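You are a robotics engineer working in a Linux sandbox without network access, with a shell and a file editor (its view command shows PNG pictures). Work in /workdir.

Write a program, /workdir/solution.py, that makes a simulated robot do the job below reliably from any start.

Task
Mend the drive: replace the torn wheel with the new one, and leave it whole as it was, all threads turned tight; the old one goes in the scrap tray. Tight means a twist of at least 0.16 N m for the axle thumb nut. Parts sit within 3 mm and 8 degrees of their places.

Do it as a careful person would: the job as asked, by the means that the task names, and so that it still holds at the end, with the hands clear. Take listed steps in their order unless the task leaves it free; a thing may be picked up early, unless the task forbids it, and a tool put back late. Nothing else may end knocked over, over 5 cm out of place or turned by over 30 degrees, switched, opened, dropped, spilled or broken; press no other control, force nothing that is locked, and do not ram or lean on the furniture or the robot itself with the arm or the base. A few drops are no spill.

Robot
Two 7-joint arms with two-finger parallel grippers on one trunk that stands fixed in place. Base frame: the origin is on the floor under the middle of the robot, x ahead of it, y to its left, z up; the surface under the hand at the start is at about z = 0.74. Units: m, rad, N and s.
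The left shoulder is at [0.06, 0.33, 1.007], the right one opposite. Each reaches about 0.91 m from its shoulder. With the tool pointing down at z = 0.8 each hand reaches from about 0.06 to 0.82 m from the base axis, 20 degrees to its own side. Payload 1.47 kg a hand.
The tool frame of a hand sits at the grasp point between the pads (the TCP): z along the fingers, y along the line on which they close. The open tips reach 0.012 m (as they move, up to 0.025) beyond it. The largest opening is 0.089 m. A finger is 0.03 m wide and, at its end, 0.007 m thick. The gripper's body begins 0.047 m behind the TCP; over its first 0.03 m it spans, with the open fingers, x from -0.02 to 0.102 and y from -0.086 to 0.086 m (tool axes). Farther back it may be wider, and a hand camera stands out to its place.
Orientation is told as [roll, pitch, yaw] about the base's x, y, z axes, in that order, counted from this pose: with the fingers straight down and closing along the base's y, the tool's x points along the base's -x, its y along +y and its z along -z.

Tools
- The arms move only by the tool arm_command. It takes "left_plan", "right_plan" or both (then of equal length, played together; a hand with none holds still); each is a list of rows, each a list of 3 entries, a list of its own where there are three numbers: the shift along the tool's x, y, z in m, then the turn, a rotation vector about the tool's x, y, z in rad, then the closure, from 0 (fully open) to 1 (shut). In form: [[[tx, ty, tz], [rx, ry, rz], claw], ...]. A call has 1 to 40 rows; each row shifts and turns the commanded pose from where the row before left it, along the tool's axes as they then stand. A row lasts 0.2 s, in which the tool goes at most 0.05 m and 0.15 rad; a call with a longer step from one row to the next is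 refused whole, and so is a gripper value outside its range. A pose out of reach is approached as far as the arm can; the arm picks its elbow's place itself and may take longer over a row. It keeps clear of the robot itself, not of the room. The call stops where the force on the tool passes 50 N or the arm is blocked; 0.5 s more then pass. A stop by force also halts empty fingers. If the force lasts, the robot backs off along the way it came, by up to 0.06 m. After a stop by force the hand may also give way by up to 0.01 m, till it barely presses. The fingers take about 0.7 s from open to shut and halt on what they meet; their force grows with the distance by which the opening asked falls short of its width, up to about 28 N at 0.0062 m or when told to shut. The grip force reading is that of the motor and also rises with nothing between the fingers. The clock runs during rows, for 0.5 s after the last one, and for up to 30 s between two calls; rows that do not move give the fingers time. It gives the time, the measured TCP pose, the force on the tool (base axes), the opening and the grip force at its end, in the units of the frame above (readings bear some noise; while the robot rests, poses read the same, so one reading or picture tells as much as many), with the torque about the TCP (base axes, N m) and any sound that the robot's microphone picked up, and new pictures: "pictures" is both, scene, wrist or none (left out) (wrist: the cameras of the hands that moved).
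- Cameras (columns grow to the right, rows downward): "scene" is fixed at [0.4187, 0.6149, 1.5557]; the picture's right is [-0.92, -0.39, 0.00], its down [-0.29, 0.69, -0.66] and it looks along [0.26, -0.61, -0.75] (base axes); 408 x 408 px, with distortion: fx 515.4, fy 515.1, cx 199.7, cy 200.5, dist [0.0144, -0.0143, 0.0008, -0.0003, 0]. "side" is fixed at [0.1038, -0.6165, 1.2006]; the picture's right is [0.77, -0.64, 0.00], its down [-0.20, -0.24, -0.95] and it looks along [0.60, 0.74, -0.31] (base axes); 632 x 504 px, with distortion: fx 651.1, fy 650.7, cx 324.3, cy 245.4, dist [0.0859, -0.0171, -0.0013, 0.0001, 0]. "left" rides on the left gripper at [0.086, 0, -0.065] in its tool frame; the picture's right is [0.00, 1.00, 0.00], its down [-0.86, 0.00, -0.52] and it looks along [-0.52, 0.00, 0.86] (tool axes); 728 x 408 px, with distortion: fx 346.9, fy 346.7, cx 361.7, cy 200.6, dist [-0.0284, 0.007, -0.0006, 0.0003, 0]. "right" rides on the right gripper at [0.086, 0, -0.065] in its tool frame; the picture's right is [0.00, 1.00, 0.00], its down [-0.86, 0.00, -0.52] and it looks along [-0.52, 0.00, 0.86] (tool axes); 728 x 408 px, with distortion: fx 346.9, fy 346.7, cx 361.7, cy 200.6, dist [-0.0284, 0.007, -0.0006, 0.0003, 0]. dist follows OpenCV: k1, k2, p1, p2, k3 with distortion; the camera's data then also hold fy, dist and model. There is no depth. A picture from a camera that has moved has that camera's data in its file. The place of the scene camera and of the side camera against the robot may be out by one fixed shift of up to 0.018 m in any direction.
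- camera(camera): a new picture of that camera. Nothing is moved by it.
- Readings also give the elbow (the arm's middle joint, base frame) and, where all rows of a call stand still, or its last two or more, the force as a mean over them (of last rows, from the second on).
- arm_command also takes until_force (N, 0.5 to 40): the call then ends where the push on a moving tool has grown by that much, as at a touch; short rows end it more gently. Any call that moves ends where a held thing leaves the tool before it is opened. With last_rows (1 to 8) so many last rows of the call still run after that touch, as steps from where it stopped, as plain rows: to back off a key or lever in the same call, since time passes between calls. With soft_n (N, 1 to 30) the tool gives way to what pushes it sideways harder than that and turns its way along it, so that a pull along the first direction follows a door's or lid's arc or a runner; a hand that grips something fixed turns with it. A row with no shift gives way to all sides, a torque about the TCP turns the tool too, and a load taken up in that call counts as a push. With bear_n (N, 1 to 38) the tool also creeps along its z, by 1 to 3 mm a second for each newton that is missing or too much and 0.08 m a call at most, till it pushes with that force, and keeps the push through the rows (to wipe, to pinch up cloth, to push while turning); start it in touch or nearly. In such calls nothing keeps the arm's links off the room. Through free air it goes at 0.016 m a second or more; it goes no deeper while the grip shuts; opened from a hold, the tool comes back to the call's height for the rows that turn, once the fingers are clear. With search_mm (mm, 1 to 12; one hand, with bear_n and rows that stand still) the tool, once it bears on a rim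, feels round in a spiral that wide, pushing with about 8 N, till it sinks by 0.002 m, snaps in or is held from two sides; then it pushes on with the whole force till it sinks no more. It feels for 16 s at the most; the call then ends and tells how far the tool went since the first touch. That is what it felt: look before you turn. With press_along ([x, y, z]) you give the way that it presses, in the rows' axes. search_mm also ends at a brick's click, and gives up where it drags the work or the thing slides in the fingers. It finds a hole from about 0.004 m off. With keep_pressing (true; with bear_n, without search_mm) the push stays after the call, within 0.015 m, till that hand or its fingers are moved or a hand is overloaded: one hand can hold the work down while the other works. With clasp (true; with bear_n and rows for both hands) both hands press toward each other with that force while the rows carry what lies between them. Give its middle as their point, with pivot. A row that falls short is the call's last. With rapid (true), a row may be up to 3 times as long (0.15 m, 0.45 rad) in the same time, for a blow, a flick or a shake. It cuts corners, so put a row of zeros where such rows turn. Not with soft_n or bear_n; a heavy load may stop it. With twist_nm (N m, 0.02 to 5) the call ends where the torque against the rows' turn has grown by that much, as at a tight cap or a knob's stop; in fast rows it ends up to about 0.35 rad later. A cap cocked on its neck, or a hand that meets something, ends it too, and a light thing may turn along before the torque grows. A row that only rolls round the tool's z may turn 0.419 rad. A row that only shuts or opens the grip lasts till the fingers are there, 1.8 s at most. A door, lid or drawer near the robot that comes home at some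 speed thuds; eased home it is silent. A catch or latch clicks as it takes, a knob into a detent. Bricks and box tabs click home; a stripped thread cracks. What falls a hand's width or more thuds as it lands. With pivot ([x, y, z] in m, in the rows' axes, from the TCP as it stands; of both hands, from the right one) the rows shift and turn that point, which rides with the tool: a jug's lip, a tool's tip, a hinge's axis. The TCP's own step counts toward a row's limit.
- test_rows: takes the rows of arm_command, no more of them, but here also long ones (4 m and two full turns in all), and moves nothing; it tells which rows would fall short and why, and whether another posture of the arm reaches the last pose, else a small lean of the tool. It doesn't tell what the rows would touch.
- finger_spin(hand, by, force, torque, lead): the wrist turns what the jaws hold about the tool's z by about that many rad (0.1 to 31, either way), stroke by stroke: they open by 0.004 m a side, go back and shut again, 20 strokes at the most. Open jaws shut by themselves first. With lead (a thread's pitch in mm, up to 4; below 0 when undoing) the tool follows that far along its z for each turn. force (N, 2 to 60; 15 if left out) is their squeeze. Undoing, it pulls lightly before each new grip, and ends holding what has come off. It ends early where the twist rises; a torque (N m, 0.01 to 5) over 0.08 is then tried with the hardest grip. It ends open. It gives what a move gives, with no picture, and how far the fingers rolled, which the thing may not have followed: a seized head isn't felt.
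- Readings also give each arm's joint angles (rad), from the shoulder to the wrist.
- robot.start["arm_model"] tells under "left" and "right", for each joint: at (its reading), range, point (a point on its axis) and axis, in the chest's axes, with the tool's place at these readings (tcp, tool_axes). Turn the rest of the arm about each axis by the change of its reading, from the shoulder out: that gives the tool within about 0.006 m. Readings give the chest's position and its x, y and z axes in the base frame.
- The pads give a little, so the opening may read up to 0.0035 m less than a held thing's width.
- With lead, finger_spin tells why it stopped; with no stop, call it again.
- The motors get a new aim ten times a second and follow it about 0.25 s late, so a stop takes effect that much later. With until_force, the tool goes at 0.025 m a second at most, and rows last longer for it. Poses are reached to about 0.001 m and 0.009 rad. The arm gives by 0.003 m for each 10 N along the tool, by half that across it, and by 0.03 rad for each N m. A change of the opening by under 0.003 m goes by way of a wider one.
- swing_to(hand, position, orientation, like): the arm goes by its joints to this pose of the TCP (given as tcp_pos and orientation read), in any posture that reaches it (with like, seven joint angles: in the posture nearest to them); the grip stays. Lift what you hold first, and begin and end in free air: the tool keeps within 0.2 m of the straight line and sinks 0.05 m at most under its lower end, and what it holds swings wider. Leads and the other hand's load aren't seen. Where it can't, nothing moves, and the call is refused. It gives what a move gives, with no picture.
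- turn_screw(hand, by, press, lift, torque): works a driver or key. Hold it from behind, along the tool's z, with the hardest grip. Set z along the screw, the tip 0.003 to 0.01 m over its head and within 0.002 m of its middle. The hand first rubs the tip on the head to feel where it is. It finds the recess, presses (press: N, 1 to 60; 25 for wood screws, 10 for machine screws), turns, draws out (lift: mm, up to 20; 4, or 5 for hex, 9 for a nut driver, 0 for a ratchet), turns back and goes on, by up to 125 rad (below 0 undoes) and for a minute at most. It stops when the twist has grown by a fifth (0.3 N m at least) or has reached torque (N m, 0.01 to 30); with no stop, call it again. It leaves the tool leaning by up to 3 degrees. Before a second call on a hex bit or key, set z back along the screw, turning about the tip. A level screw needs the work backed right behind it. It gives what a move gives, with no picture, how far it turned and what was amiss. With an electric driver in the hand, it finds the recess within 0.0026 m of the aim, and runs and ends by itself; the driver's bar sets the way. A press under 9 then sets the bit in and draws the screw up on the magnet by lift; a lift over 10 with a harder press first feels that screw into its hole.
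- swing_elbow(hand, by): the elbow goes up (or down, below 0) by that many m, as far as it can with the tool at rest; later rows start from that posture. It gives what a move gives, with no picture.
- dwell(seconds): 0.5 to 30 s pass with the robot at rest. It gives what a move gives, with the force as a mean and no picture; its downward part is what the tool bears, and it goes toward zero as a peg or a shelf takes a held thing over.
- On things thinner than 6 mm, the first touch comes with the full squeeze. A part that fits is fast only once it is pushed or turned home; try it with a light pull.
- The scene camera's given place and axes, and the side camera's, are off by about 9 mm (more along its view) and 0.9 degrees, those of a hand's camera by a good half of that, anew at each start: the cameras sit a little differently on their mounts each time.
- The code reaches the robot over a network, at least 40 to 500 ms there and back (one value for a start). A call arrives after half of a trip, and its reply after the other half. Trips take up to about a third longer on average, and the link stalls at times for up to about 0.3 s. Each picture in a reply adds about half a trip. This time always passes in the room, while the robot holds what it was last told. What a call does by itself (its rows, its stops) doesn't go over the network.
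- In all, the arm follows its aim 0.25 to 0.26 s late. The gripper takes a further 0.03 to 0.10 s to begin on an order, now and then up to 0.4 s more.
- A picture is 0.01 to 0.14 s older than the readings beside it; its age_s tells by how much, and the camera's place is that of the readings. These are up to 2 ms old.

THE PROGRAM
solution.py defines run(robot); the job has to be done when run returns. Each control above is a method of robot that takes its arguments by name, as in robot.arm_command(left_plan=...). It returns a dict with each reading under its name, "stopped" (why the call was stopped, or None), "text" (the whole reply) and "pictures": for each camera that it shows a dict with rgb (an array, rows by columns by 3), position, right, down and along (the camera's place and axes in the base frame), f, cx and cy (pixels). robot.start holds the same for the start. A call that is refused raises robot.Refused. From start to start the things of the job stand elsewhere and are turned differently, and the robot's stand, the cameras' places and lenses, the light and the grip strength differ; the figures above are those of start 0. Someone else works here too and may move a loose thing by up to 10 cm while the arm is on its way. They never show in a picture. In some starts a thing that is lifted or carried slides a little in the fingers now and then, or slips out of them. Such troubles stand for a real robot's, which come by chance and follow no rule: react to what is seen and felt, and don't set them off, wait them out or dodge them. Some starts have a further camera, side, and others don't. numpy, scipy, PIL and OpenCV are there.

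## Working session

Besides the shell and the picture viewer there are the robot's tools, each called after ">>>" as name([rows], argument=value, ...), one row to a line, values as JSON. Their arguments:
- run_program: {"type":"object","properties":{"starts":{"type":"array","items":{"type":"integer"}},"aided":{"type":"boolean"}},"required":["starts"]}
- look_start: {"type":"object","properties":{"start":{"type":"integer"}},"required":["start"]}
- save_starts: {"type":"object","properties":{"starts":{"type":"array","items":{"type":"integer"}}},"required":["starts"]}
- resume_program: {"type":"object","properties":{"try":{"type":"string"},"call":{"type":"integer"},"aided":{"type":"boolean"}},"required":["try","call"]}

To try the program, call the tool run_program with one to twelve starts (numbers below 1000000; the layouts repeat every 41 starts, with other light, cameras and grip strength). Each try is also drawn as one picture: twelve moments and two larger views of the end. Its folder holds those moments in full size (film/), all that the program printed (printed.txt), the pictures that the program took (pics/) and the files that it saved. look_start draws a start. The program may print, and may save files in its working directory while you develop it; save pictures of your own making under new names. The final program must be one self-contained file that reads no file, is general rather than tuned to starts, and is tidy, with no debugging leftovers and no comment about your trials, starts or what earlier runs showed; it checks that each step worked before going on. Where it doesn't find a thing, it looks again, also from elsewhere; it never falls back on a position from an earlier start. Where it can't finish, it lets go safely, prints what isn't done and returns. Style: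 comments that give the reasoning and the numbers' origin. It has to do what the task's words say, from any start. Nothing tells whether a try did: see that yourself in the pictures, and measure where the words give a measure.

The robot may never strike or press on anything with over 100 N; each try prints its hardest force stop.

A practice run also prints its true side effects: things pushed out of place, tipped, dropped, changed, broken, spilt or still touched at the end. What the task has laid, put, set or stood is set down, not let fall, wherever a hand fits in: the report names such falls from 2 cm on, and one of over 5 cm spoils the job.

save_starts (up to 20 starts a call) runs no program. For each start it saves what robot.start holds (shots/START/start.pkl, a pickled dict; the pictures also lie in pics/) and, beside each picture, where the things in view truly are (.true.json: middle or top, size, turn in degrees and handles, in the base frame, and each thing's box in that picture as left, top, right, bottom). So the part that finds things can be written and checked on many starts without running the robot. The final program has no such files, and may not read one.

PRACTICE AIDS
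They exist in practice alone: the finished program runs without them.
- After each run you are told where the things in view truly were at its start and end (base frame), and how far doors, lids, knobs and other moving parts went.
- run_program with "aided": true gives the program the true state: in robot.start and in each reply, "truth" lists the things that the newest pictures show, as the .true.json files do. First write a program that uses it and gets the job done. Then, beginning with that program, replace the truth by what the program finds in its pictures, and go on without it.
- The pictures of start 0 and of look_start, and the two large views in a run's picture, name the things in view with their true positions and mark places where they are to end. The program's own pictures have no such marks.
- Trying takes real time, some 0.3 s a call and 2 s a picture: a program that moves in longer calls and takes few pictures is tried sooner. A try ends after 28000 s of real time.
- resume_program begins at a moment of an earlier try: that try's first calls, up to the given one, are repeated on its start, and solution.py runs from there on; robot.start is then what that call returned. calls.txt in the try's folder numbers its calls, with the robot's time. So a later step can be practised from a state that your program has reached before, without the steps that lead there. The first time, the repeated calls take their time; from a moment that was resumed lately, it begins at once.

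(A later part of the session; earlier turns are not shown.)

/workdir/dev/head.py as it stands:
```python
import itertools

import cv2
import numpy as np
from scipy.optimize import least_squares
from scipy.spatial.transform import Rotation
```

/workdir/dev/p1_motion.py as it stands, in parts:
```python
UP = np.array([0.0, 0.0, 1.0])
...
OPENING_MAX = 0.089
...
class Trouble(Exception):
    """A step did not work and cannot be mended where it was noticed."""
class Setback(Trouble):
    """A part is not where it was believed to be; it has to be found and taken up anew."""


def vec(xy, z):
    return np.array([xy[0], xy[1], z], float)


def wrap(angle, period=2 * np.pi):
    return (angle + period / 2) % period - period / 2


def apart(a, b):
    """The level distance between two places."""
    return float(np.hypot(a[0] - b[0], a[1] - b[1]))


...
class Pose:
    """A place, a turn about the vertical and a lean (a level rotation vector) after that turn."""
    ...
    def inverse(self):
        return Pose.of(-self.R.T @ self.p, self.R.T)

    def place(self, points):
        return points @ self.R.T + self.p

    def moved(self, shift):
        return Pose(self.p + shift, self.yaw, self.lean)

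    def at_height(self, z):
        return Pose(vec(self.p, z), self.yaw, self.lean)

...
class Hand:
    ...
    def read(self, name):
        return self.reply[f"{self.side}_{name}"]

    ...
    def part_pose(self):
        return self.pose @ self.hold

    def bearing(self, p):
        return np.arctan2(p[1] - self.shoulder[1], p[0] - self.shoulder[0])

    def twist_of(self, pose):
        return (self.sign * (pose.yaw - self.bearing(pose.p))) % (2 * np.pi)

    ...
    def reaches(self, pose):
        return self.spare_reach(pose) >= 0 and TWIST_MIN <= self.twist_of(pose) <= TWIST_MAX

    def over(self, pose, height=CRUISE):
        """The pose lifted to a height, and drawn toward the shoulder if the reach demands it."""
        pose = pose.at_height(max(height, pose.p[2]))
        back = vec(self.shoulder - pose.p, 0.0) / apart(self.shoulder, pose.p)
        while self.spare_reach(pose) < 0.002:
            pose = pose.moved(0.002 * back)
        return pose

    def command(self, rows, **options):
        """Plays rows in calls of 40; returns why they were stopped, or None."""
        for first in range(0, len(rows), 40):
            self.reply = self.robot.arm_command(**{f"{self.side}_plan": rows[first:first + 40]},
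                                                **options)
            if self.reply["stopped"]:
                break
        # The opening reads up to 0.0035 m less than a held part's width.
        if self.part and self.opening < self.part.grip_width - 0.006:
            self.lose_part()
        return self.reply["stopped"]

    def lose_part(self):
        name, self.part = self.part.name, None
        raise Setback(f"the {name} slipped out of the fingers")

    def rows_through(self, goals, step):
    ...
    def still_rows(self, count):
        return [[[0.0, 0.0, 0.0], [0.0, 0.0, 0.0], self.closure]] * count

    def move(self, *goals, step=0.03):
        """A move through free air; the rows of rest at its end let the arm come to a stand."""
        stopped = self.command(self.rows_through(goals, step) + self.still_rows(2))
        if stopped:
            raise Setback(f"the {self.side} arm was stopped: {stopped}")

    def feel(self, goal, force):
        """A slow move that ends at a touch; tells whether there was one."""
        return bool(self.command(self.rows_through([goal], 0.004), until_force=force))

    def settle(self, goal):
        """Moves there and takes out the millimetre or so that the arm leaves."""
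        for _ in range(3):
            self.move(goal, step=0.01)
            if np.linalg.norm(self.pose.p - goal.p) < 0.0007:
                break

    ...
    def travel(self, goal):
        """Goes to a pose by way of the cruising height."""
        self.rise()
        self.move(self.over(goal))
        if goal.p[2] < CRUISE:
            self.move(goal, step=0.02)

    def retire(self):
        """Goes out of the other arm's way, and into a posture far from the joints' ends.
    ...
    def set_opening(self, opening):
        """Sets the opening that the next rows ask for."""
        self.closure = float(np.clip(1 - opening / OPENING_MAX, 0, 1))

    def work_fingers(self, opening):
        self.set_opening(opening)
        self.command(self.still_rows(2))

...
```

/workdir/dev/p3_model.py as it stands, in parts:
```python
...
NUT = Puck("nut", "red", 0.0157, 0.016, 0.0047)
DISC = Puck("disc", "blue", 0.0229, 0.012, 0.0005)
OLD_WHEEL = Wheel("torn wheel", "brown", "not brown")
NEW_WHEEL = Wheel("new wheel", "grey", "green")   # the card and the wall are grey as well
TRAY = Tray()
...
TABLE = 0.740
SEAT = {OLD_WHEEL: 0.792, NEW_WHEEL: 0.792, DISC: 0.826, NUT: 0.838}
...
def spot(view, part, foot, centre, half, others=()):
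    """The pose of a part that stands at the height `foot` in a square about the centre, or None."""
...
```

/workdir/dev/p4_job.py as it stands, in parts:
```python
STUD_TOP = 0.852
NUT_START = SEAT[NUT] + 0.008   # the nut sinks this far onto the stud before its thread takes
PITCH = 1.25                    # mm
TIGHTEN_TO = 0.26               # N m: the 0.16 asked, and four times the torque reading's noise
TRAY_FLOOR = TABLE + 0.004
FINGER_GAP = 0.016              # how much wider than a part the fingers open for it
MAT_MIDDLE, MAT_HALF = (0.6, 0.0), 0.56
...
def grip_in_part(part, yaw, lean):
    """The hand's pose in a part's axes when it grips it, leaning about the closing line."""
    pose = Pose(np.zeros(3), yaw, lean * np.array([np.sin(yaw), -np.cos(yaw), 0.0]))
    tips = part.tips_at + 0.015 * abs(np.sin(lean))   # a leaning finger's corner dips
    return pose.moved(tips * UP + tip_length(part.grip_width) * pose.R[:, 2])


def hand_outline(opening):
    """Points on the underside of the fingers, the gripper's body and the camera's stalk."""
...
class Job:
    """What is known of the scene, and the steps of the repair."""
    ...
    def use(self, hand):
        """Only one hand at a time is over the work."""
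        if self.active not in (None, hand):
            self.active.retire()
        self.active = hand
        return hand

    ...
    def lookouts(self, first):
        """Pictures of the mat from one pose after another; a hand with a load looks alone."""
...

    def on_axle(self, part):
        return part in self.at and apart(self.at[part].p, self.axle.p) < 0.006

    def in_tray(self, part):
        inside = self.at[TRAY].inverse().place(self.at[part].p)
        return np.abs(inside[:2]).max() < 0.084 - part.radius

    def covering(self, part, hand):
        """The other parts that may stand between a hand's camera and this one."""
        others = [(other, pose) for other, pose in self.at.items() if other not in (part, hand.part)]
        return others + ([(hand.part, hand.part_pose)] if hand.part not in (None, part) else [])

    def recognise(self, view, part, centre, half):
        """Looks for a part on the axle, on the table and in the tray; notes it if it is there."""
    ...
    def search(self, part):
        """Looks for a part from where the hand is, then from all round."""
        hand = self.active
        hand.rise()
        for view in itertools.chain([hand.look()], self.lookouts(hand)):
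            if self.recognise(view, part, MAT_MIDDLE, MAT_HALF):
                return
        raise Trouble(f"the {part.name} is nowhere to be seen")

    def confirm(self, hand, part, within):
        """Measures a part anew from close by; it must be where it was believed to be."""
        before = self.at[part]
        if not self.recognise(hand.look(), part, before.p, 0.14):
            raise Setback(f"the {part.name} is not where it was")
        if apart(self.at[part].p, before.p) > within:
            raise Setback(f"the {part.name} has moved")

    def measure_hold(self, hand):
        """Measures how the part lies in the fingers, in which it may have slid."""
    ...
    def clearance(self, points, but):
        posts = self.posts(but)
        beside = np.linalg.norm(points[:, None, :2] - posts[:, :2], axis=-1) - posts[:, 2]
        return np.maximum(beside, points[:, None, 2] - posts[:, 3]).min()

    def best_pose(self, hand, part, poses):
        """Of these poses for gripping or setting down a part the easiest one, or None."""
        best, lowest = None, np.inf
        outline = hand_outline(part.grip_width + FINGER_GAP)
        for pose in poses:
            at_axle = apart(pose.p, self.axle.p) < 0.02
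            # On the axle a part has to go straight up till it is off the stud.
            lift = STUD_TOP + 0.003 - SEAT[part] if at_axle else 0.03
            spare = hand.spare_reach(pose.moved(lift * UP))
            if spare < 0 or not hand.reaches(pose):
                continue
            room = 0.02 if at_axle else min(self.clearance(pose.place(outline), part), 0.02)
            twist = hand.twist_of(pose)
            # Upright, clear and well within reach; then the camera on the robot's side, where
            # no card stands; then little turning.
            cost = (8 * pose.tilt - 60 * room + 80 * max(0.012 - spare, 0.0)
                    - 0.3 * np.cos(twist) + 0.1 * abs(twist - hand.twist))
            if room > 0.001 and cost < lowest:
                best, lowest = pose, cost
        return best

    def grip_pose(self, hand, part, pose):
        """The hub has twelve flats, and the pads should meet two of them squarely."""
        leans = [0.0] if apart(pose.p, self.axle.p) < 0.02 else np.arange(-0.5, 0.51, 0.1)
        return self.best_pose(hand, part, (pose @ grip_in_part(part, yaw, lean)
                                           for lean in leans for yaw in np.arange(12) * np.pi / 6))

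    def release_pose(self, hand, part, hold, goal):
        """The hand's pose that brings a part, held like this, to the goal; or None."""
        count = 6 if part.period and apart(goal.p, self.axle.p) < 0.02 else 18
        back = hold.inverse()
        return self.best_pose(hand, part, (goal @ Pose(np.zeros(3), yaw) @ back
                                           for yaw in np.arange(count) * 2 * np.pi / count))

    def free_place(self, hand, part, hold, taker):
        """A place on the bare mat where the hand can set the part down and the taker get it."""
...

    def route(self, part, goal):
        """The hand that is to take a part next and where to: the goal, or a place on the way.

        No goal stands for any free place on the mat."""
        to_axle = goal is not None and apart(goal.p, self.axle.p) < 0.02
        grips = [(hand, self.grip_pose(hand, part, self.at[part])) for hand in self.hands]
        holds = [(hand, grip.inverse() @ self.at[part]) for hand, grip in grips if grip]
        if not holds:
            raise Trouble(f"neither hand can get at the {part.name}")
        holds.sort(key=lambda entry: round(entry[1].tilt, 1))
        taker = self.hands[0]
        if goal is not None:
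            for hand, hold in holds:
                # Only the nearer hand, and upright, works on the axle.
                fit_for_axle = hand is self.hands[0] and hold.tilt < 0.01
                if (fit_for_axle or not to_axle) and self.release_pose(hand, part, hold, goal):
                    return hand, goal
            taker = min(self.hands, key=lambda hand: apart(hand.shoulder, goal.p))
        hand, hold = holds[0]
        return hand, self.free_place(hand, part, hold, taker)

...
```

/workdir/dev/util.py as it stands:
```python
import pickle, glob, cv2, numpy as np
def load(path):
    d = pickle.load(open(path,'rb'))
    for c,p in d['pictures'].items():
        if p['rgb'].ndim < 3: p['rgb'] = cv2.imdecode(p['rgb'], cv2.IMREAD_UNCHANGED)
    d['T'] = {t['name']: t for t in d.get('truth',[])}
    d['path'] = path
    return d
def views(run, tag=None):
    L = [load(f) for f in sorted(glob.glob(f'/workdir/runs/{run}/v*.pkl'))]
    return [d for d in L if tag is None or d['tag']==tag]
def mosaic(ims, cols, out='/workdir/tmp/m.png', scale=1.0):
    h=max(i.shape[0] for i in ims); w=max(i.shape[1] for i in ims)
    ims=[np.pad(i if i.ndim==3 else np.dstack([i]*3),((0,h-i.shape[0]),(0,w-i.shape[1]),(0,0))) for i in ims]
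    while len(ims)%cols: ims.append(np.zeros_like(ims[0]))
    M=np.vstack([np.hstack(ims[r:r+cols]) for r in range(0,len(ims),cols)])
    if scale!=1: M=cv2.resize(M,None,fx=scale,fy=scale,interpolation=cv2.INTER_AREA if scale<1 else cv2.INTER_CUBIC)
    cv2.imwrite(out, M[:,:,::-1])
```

```bash
cd /workdir/dev && python3 - <<'E'
s=open('p4_job.py').read()
s=s[:s.index('    def route(self, part, goal):')]
s+='''    def delivers(self, hand, part, hold, goal):
        """Whether a hand can bring a part, held like this, straight to the goal."""
        if goal is None or self.over_axle(goal) and (hand is not self.hands[0] or hold.tilt > 0.09):
            return False   # only the nearer hand, and upright, works on the axle
        return self.release_pose(hand, part, hold, goal) is not None

    def next_stop(self, hand, part, hold, goal):
        """The goal, or a place on the mat from which the hand nearest to it can go on."""
        if self.delivers(hand, part, hold, goal):
            return goal
        taker = min(self.hands, key=lambda other: apart(other.shoulder, (goal or self.axle).p))
        return self.free_place(hand, part, hold, taker)

    def choose_hand(self, part, goal):
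        """The hand that is to take a part next, and how the part will lie in it."""
        grips = [(hand, self.grip_pose(hand, part, self.at[part])) for hand in self.hands]
        holds = [(hand, grip.inverse() @ self.at[part]) for hand, grip in grips if grip]
        if not holds:
            raise Trouble(f"neither hand can get at the {part.name}")
        return min(holds, key=lambda entry: entry[1].tilt
                   + (0.0 if self.delivers(entry[0], part, entry[1], goal) else 0.25))

    # Handling

    def approach(self, hand, part):
        """Brings the open fingers round a part, with a look from above and one from close by."""
        def grip_in_its_axes():
            pose = self.grip_pose(hand, part, self.at[part])
            if pose is None:
                raise Setback(f"the {hand.side} hand cannot get at the {part.name}")
            return self.at[part].inverse() @ pose

        hand.set_opening(OPENING_MAX)
        self.use(hand).travel(hand.over(self.at[part] @ grip_in_its_axes()))
        self.confirm(hand, part, 0.015)
        grip = grip_in_its_axes()
        above = (part.height - part.tips_at + 0.012) * UP
        hand.set_opening(part.grip_width + FINGER_GAP)
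        hand.travel((self.at[part] @ grip).moved(above))
        self.confirm(hand, part, 0.005)
        goal = self.at[part] @ grip
        hand.settle(goal.moved(above))
        if hand.feel(goal, 6) and hand.pose.p[2] > goal.p[2] + 0.003:
            raise Setback(f"the fingers met something on their way to the {part.name}", part)

    def take(self, hand, part):
        self.approach(hand, part)
        if part is NUT and self.on_axle(NUT):
            self.unscrew(hand)
        hand.work_fingers(0.0)
        if abs(hand.opening - part.grip_width) > 0.004:
            hand.work_fingers(part.grip_width + FINGER_GAP)
            raise Setback(f"the fingers did not close on the {part.name}", part)
        hand.part, hand.hold = part, hand.pose.inverse() @ self.at[part]
        self.lift(hand)

    def lift(self, hand):
        """Straight up and gently till the part is off the stud, then to the cruising height."""
        if self.over_axle(hand.part_pose):
            for _ in range(3):
                rise = STUD_TOP + 0.003 - hand.part_pose.p[2]
                if rise < 0.002 or not hand.feel(hand.pose.moved(rise * UP), 10):
                    break
            else:
                part = self.release(hand)
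                raise Setback(f"the {part.name} sticks on the axle", part)
        hand.rise()

    def release(self, hand):
        part = hand.part
        self.at[part], hand.part = hand.part_pose, None
        hand.work_fingers(part.grip_width + FINGER_GAP)
        hand.rise()
        return part

    def carry(self, hand, goal):
        """Carries the held part to high over the goal; returns the goal turned as the part is."""
        pose = self.release_pose(hand, hand.part, hand.hold, goal)
        if pose is None:
            raise Setback(f"the {hand.part.name} cannot be brought to its place like this")
        goal = pose @ hand.hold
        self.use(hand).travel(hand.over(pose))
        self.measure_hold(hand)
        return goal

    def set_down(self, hand, goal):
        """Lowers the held part till it is felt to stand, and lets go."""
        part, floor = hand.part, goal.p[2]
        goal = self.carry(hand, goal)
        if floor > TABLE + 0.001:
            self.confirm(hand, TRAY, 0.004)
        hand.move(hand.bringing(goal, floor + 0.035), step=0.02)   # over the tray's wall
        touched = hand.feel(hand.bringing(goal, floor - 0.008), 3)
        if not touched or hand.part_pose.p[2] > floor + 0.003:
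            self.measure_hold(hand)
            if hand.part_pose.p[2] > floor + 0.005:
                raise Setback(f"the {part.name} does not come to stand there")
        self.release(hand)
        self.at[part] = self.at[part].at_height(floor)

    def slip_on(self, hand, goal):
        """Lowers the held part over the stud and down to its seat, and lets go."""
        part = hand.part
        seat = NUT_START if part is NUT else SEAT[part]
        aim = self.carry(hand, goal)
        # The hexagon has 0.06 rad of play each way, so further tries are turned by that much.
        for turned in (0.0, 0.0, 0.06, -0.06):
            goal = aim @ Pose(np.zeros(3), turned)
            hand.settle(hand.bringing(goal, STUD_TOP + 0.005))
            self.measure_hold(hand)
            hand.settle(hand.bringing(goal, STUD_TOP + 0.005))
            if self.sink(hand, goal, seat):
                break
            hand.feel(hand.pose.moved((STUD_TOP + 0.005 - hand.part_pose.p[2]) * UP), 10)
        else:
            raise Trouble(f"the {part.name} does not go onto the axle")
        if part is NUT:
            hand.part = None
            self.spin(hand, 2 * np.pi, TIGHTEN_TO)   # a turn, so that its thread holds it
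            self.at[NUT] = goal.at_height(seat)
            hand.rise()
        else:
            self.release(hand)

    def sink(self, hand, goal, seat):
        """Feels the part down the axle; tells whether it got to the seat.

        It may catch on the stud's end, the step under the stud and the hexagon's end."""
        for height in np.linspace(STUD_TOP - 0.004, seat - 0.003, 2 + int((STUD_TOP - seat) / 0.02)):
            if hand.feel(hand.bringing(goal, height), 4):
                break
        for searches in range(4):
            self.measure_hold(hand)
            if hand.part_pose.p[2] < seat + 0.0025:
                return True
            if searches < 3:
                hand.command(hand.still_rows(5), bear_n=8, search_mm=4)
                # The search can leave the tool leaning.
                hand.feel(hand.bringing(Pose(hand.part_pose.p, goal.yaw), hand.part_pose.p[2]), 10)
        return False

    def bring(self, part, goal_now, arrived):
        """Brings a part from wherever it is to a goal, till a look shows that it has arrived.

        A goal of None is any free place on the mat."""
        lost = None
        for _ in range(12):
            try:
                if lost:
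                    self.search(lost)
                    lost = None
                hand = self.active
                if hand.part:
                    stop = self.next_stop(hand, part, hand.hold, goal_now())
                elif arrived():
                    return
                else:
                    hand, hold = self.choose_hand(part, goal_now())
                    stop = self.next_stop(hand, part, hold, goal_now())
                    self.take(hand, part)
                (self.slip_on if self.over_axle(stop) else self.set_down)(hand, stop)
                hand.work_fingers(OPENING_MAX)
                self.confirm(hand, part, 0.01)
            except Setback as setback:
                print(f"Trying again: {setback}.")
                lost = setback.lost or lost
                self.active.rise()
        raise Trouble(f"the {part.name} could not be brought to its place")

    # The nut

    def spin(self, hand, angle, torque):
        """Turns the nut, inward for a positive angle; returns why that stopped early, or ''."""
        hand.reply = self.robot.finger_spin(hand=hand.side, by=angle, force=15, torque=torque,
                                            lead=float(np.sign(angle)) * PITCH)
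        hand.set_opening(hand.opening)
        return hand.reply["stopped"] or ""

    def follow_nut(self, hand):
        """Measures how high the nut stands by now, and sets the open fingers round it again."""
        self.confirm(hand, NUT, 0.005)
        hand.settle(Pose(self.at[NUT].p + grip_in_part(NUT, 0.0, 0.0).p, hand.pose.yaw))

    def unscrew(self, hand):
        """About seven turns, of which a call makes three; it ends holding the nut once it is off."""
        for _ in range(8):
            self.spin(hand, -31.0, 0.5)
            if hand.opening < NUT.grip_width + 0.004:
                self.at[NUT] = Pose(hand.pose.p - grip_in_part(NUT, 0.0, 0.0).p, hand.pose.yaw)
                return
            self.follow_nut(hand)
        raise Trouble("the nut does not come off")

    def tighten(self):
        """Tight is what the wrist feels as the twist asked for while the nut is seen on the disc."""
        hand = self.hands[0]
        self.approach(hand, NUT)
        for _ in range(8):
            stopped = self.spin(hand, 31.0, TIGHTEN_TO)
            self.follow_nut(hand)
            if "twist" in stopped and self.at[NUT].p[2] < SEAT[NUT] + 0.002:
                hand.rise()
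                return
        raise Trouble("the nut does not turn tight")

    # The steps

    def survey(self):
        """Nothing is taken apart before the new wheel and the tray have been seen."""
        missing = [NEW_WHEEL, TRAY]
        for view in self.lookouts(self.active):
            missing = [part for part in missing
                       if not self.recognise(view, part, MAT_MIDDLE, MAT_HALF)]
            if not missing:
                return
        raise Trouble(f"the {missing[0].name} is nowhere to be seen")

    def take_off(self, part):
        self.bring(part, lambda: None, lambda: not self.on_axle(part))

    def scrap(self):
        self.bring(OLD_WHEEL, lambda: self.at[TRAY].at_height(TRAY_FLOOR),
                   lambda: self.in_tray(OLD_WHEEL))

    def put_on(self, part):
        highest = (NUT_START if part is NUT else SEAT[part]) + 0.0025
        self.bring(part, lambda: self.axle, lambda: self.on_axle(part) and self.at[part].p[2] < highest)

    def let_go(self):
        """Sets down whatever is still held, and takes the hands away."""
        hand = self.active
        for _ in range(3):
            if hand and hand.part:
                try:
                    self.set_down(hand, self.free_place(hand, hand.part, hand.hold, hand))
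                except (Trouble, self.robot.Refused) as trouble:
                    print(f"While letting go: {trouble}.")
        for hand in self.hands:
            try:
                hand.retire()
            except (Trouble, self.robot.Refused) as trouble:
                print(f"While taking the {hand.side} hand away: {trouble}.")


def run(robot):
    job = Job(robot)
    steps = [("find the drive", job.measure_drive),
             ("find the new wheel and the scrap tray", job.survey),
             ("take the nut off", lambda: job.take_off(NUT)),
             ("take the disc off", lambda: job.take_off(DISC)),
             ("put the torn wheel in the scrap tray", job.scrap),
             ("put the new wheel on", lambda: job.put_on(NEW_WHEEL)),
             ("put the disc on", lambda: job.put_on(DISC)),
             ("put the nut on", lambda: job.put_on(NUT)),
             ("turn the nut tight", job.tighten)]
    try:
        while steps:
            steps[0][1]()
            print(f"Done: {steps.pop(0)[0]}.")
    except (Trouble, robot.Refused) as trouble:
        print(f"Stopped: {trouble}.")
        print("Not done: " + "; ".join(name for name, _ in steps) + ".")
    job.let_go()
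'''
s=s.replace('''    def on_axle(self, part):
        return part in self.at and apart(self.at[part].p, self.axle.p) < 0.006
''','''    def over_axle(self, pose):
        return apart(pose.p, self.axle.p) < 0.012

    def on_axle(self, part):
        return self.over_axle(self.at[part])
''')
s=s.replace('at_axle = apart(pose.p, self.axle.p) < 0.02','at_axle = self.over_axle(pose)')
s=s.replace('[0.0] if apart(pose.p, self.axle.p) < 0.02 else','[0.0] if self.over_axle(pose) else')
s=s.replace('part.period and apart(goal.p, self.axle.p) < 0.02 else','part.period and self.over_axle(goal) else')
s=s.replace('''raise Setback(f"the {part.name} is not where it was")''','''raise Setback(f"the {part.name} is not where it was", part)''')
s=s.replace('''        hand = self.active
        hand.rise()
        for view''','''        hand = self.active
        if not hand.part:
            hand.work_fingers(OPENING_MAX)
        for view''')
s=s.replace('''        others = [(other, pose) for other, pose in self.at.items() if other not in (part, hand.part)]
''','''        others = [(other, pose) for other, pose in self.at.items()
                  if other not in (part, hand.part)
                  and not (part in self.at and self.on_axle(part) and pose.p[2] < self.at[part].p[2])]
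''')
open('p4_job.py','w').write(s)

s=open('p1_motion.py').read()
s=s.replace('''    """A part is not where it was believed to be; it has to be found and taken up anew."""
''','''    """A try failed and another may work; `lost` is a part that has to be found again first."""

    def __init__(self, message, lost=None):
        super().__init__(message)
        self.lost = lost
''')
s=s.replace('''            self.lose_part()
        return self.reply["stopped"]

    def lose_part(self):
        name, self.part = self.part.name, None
        raise Setback(f"the {name} slipped out of the fingers")
''','''            part, self.part = self.part, None
            raise Setback(f"the {part.name} slipped out of the fingers", part)
        return self.reply["stopped"]
''')
s=s.replace('''    def bearing(self, p):''','''    def bringing(self, goal, height):
        """The hand's pose that has the held part at the goal, with its foot at this height."""
        return goal.at_height(height) @ self.hold.inverse()

    def bearing(self, p):''')
open('p1_motion.py','w').write(s)
E
cat > devtail.py <<'E'


# ---- dev only ----
import pickle as _pickle, traceback as _tb, sys as _sys, time as _time
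_NAMES={'nut':'axle thumb nut','disc':'clamp disc'}
class Recorder:
    def __init__(s, robot):
        s._r = robot; s.start = robot.start; s.Refused = robot.Refused; s.n = 0; s.log = open('calls_log.txt','w'); s.T={}; s.job=None
    def note(s,*a): print('      #',*a,file=s.log,flush=True)
    def __getattr__(s, name):
        f = getattr(s._r, name)
        def call(**kw):
            s.n += 1
            r = f(**kw)
            side = kw.get('hand') or ('left' if 'left_plan' in kw or kw.get('camera')=='left' else 'right')
            st=[fr.name for fr in _tb.extract_stack()[:-1] if fr.name not in('<lambda>','command','run','_run','<module>','bring','call')][-3:]
            if r.get('truth'): s.T={t['name']:t for t in r['truth']}
            if r.get('pictures'):
                h=[h for h in s.job.hands if h.side==side][0]
                d=dict(r); d['tag']='/'.join(st); d['mount']=h.mount; d['part']=h.part.name if h.part else None
                d['at']={p.name:(q.p,q.yaw,q.lean) for p,q in s.job.at.items()}; d['hold']=(h.hold.p,h.hold.yaw,h.hold.lean) if h.hold else None
                d['axle']=(s.job.axle.p,s.job.axle.yaw) if s.job.axle else None
                d['pictures'] = {c: dict(p, rgb=cv2.imencode('.png', p['rgb'])[1]) for c,p in r['pictures'].items()}
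                _pickle.dump(d, open('v%03d.pkl' % s.n, 'wb'))
            opts = {k:(len(v) if k.endswith('plan') else v) for k,v in kw.items() if k not in('hand','like','position','orientation')}
            extra = {k:v for k,v in r.items() if k not in ('text','pictures','truth','stopped','time_s') and not k.startswith(('left','right','chest'))}
            j=r.get(side+'_joint angles') or [0]*7
            print(s.n, r.get('time_s'), '/'.join(st), name if name!='arm_command' else '', *[f'{k}={v}' for k,v in opts.items()], r.get(side+'_tcp_pos'), r.get(side+'_orientation'), 'F', r.get(side+'_wrist_force'), 'Tz', (r.get(side+'_torque') or [0,0,0])[2], 'w', r.get(side+'_gripper_width'), 'j237', j[1],j[2],j[6], extra or '', '|', r.get('stopped') or '', file=s.log, flush=True)
            return r
        return call
def _err(rec,part,pose):
    t=rec.T.get(_NAMES.get(part.name,part.name))
    if not t: return ''
    e=(pose.p+pose.R[:,2]*part.height/2-t['centre'])*1e3
    return f"err {np.round(e,1)} yaw {np.degrees(wrap(pose.yaw-np.radians(t['yaw']),part.period)) if part.period else 0:.1f} truth {t['centre']} tilt {t['tilt']}"
_run=run
def run(robot):
    global fit
    rec=Recorder(robot); np.set_printoptions(precision=4,suppress=True,linewidth=200)
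    init,recog,mh,md,fit0=Job.__init__,Job.recognise,Job.measure_hold,Job.measure_drive,fit
    shares=[]
    def fit(*a,**k):
        r=fit0(*a,**k); shares.append(round(r[1],2)); return r
    def _init(s,r): init(s,r); rec.job=s
    def _recog(s,view,part,*a,**k):
        shares.clear(); ok=recog(s,view,part,*a,**k)
        rec.note('recognise',part.name,ok,shares,*( (s.at[part].p,_err(rec,part,s.at[part])) if ok else (rec.T.get(_NAMES.get(part.name,part.name),''),))); return ok
    def _mh(s,hand):
        shares.clear(); r=mh(s,hand); rec.note('hold',hand.part.name,shares,hand.hold.p*1e3,'tilt %.1f'%np.degrees(hand.hold.tilt),_err(rec,hand.part,hand.part_pose)); return r
    def _md(s):
        md(s); rec.note('axle',s.axle.p,np.degrees(s.axle.yaw),_err(rec,OLD_WHEEL,s.at[OLD_WHEEL]),[h.mount*1e3 for h in s.hands])
    Job.__init__,Job.recognise,Job.measure_hold,Job.measure_drive=_init,_recog,_mh,_md
    import builtins
    def _p(*a,**k):
        builtins.print(*a,**k)
        if 'file' not in k: rec.note('PRINT',*a)
    globals()['print']=_p
    _run(rec)
E
cat > build.sh <<'E'
#!/bin/sh
cd /workdir/dev
if [ "$1" = dev ]; then cat head.py p1_motion.py p2_view.py p3_model.py p4_job.py devtail.py > ../solution.py
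else cat head.py p1_motion.py p2_view.py p3_model.py p4_job.py > ../solution.py; fi
python3 -c "import ast;ast.parse(open('/workdir/solution.py').read())" && wc -l ../solution.py
E
chmod +x build.sh && ./build.sh dev
cat > t13.py <<'E'
# offline checks: spot() on far views, planning on all layouts
import sys; sys.path.insert(0,'/workdir/dev')
from util import *
import json,time
exec(''.join(open(f'/workdir/dev/{n}.py').read() for n in ['head','p1_motion','p2_view','p3_model','p4_job']))
np.set_printoptions(precision=2,suppress=True,linewidth=200)
class FakeRobot:
    def __init__(s,d): s.start=d
def truth(s):
    T={}
    for f in glob.glob(f'/workdir/shots/{s}/pics/*.true.json'):
        for t in json.load(open(f))['things']: T[t['name']]=t
    return T
if __name__=='__main__':
  for s in range(30):
    d=load(f'/workdir/shots/{s}/start.pkl'); T=truth(s)
    if not T: print('no truth'); break
    j=Job(FakeRobot(d)); j.axle=Pose(vec(T['torn wheel']['centre'],.838),-np.pi/2)
    j.hands.sort(key=lambda h:apart(h.shoulder,j.axle.p))
    j.at[NEW_WHEEL]=Pose(vec(T['new wheel']['centre'],.74),np.radians(T['new wheel']['yaw']))
    if 'scrap' in T: j.at[TRAY]=Pose(vec(T['scrap']['top'],.74),np.radians(T['scrap']['yaw']))
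    t0=time.time(); o=f'{s} worker {j.hands[0].side}'
    try:
        h,hold=j.choose_hand(NEW_WHEEL,j.axle.at_height(.792)); g=j.grip_pose(h,NEW_WHEEL,j.at[NEW_WHEEL])
        o+=f' new: {h.side} lean {hold.tilt:.2f} twist {h.twist_of(g):.2f} room {j.clearance(g.place(hand_outline(.047)),NEW_WHEEL):.3f} direct {j.delivers(h,NEW_WHEEL,hold,j.axle.at_height(.792))}'
    except Trouble as e: o+=' '+str(e)
    if TRAY in j.at:
        j.at[OLD_WHEEL]=j.axle.at_height(.792); goal=j.at[TRAY].at_height(.744)
        h,hold=j.choose_hand(OLD_WHEEL,goal); o+=f' | old: {h.side} direct {j.delivers(h,OLD_WHEEL,hold,goal)}'
    print(o,'%.1fs'%(time.time()-t0))
E
python3 - <<'E'
s=open('/workdir/dev/p4_job.py').read()
s=s.replace('''self.bring(part, lambda: self.axle, lambda: self.on_axle(part) and self.at[part].p[2] < highest)''','''self.bring(part, lambda: self.axle.at_height(SEAT[part]),
                   lambda: self.on_axle(part) and self.at[part].p[2] < highest)''')
open('/workdir/dev/p4_job.py','w').write(s)
E
python3 t13.py; ./build.sh dev
```

```text
1267 ../solution.py
0 worker left new: right lean 0.00 twist 0.78 room 0.083 direct False | old: left direct True 0.1s
1 worker right new: right lean 0.00 twist 0.77 room 0.075 direct True | old: right direct True 0.2s
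2 worker left new: left lean 0.00 twist 1.01 room 0.083 direct True | old: left direct True 0.1s
3 worker left new: left lean 0.00 twist 0.58 room 0.053 direct True | old: left direct True 0.1s
4 worker right new: right lean 0.00 twist 0.89 room 0.118 direct True | old: right direct True 0.1s
5 worker right new: right lean 0.00 twist 5.31 room 0.083 direct True | old: left direct True 0.1s
6 worker right new: right lean 0.00 twist 0.87 room 0.096 direct True | old: right direct True 0.1s
7 worker right new: right lean 0.00 twist 0.75 room 0.028 direct True | old: right direct True 0.1s
8 worker right new: right lean 0.00 twist 0.83 room 0.039 direct True | old: left direct True 0.2s
9 worker left new: left lean 0.20 twist 3.49 room 0.024 direct False | old: left direct True 0.1s
10 worker right new: right lean 0.00 twist 0.58 room 0.038 direct True | old: right direct True 0.1s
11 worker right new: right lean 0.00 twist 5.58 room 0.085 direct True | old: right direct False 0.1s
12 worker right new: right lean 0.00 twist 5.75 room 0.061 direct True | old: right direct True 0.1s
13 worker left new: left lean 0.00 twist 0.97 room 0.070 direct True | old: left direct True 0.2s
14 worker left new: right lean 0.00 twist 0.84 room 0.029 direct False | old: left direct True 0.1s
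15 worker left new: right lean 0.00 twist 0.93 room 0.060 direct False | old: left direct True 0.1s
16 worker left new: left lean 0.00 twist 0.50 room 0.044 direct True | old: left direct True 0.1s
17 worker left new: left lean 0.00 twist 0.70 room 0.056 direct True | old: left direct True 0.1s
18 worker left new: left lean 0.00 twist 0.78 room 0.033 direct True | old: left direct True 0.2s
19 worker left new: left lean 0.00 twist 1.00 room 0.027 direct True | old: left direct True 0.1s
20 worker right new: right lean 0.00 twist 0.91 room 0.043 direct True | old: left direct True 0.1s
21 worker right new: right lean 0.00 twist 0.85 room 0.050 direct True | old: right direct False 0.1s
22 worker left new: left lean 0.00 twist 0.61 room 0.061 direct True | old: left direct True 0.2s
23 worker right new: right lean 0.00 twist 0.96 room 0.026 direct True | old: right direct False 0.1s
24 worker right new: right lean 0.00 twist 0.70 room 0.030 direct True | old: right direct True 0.1s
25 worker right new: right lean 0.00 twist 0.69 room 0.061 direct True | old: right direct True 0.2s
26 worker right new: right lean 0.00 twist 0.63 room 0.083 direct True | old: left direct True 0.1s
27 worker right new: right lean 0.20 twist 0.60 room 0.063 direct False | old: right direct False 0.1s
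28 worker right new: right lean 0.00 twist 0.79 room 0.048 direct True | old: left direct True 0.2s
29 worker right new: right lean 0.00 twist 0.84 room 0.061 direct True | old: left direct True 0.2s
1268 ../solution.py
```

```bash
cd /workdir/dev && python3 - <<'E'
s=open('/workdir/dev/p4_job.py').read()
s=s.replace('''        if goal is None or self.over_axle(goal) and (hand is not self.hands[0] or hold.tilt > 0.09):
            return False   # only the nearer hand, and upright, works on the axle
''','''        if goal is None or self.over_axle(goal) and hold.tilt > 0.09:
            return False   # on the axle the hand presses along its fingers, so it has to be upright
''')
s=s.replace('''            if spare < 0 or not hand.reaches(pose):
                continue
            room = 0.02 if at_axle else min(self.clearance(pose.place(outline), part), 0.02)
            twist = hand.twist_of(pose)
            # Upright, clear and well within reach; then the camera on the robot's side, where
            # no card stands; then little turning.
''','''            twist = hand.twist_of(pose)
            # A card stands 0.2 m behind the axle; back there the camera must not point away.
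            toward_card = pose.p[0] > self.axle.p[0] + 0.06 and np.cos(twist) < 0
            if spare < 0 or toward_card or not hand.reaches(pose):
                continue
            room = 0.02 if at_axle else min(self.clearance(pose.place(outline), part), 0.02)
            # Upright, clear and well within reach; then the camera on the robot's side; then
            # little turning.
''')
open('/workdir/dev/p4_job.py','w').write(s)
E
python3 t13.py | egrep "^(0|9|14|15|27) "; ./build.sh dev
```

```text
0 worker left new: right lean 0.00 twist 0.78 room 0.083 direct True | old: left direct True 0.1s
9 worker left new: left lean 0.20 twist 0.88 room 0.012 direct False | old: left direct True 0.1s
14 worker left new: right lean 0.00 twist 0.84 room 0.029 direct False | old: left direct True 0.2s
15 worker left new: right lean 0.00 twist 0.93 room 0.060 direct True | old: left direct True 0.1s
27 worker right new: right lean 0.20 twist 0.60 room 0.063 direct False | old: right direct False 0.1s
1270 ../solution.py
```

>>> run_program(starts=[0], aided=true)

```text
start 0: the program ran to its end; ended at 740 s after 222 calls; force stops 0; side effects: none; picture: runs/012_start0/film.png
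truly, at the start (base frame, m): new wheel middle [0.754, -0.174, 0.757], turned -62.0 degrees; clamp disc middle [0.565, 0.02, 0.832], turned -90.0 degrees; axle thumb nut middle [0.565, 0.02, 0.846], turned -90.0 degrees; torn wheel middle [0.565, 0.02, 0.809], turned -90.0 degrees; scrap top [0.612, 0.193, 0.744], turned -88.0 degrees; scrap tray middle [0.612, 0.193, 0.752], turned -88.0 degrees
truly, at the end (base frame, m): new wheel middle [0.565, 0.02, 0.809], turned -30.0 degrees; clamp disc middle [0.565, 0.02, 0.832], turned -88.0 degrees; axle thumb nut middle [0.565, 0.02, 0.846], turned 86.0 degrees; torn wheel middle [0.615, 0.193, 0.761], turned -58.0 degrees; scrap top [0.612, 0.193, 0.744], turned -88.0 degrees; scrap tray middle [0.612, 0.193, 0.752], turned -88.0 degrees
Done: find the drive.
Done: find the new wheel and the scrap tray.
Done: take the nut off.
Trying again: the disc slipped out of the fingers.
Done: take the disc off.
Trying again: the torn wheel slipped out of the fingers.
Done: put the torn wheel in the scrap tray.
Done: put the new wheel on.
Done: put the disc on.
Done: put the nut on.
Done: turn the nut tight.
```

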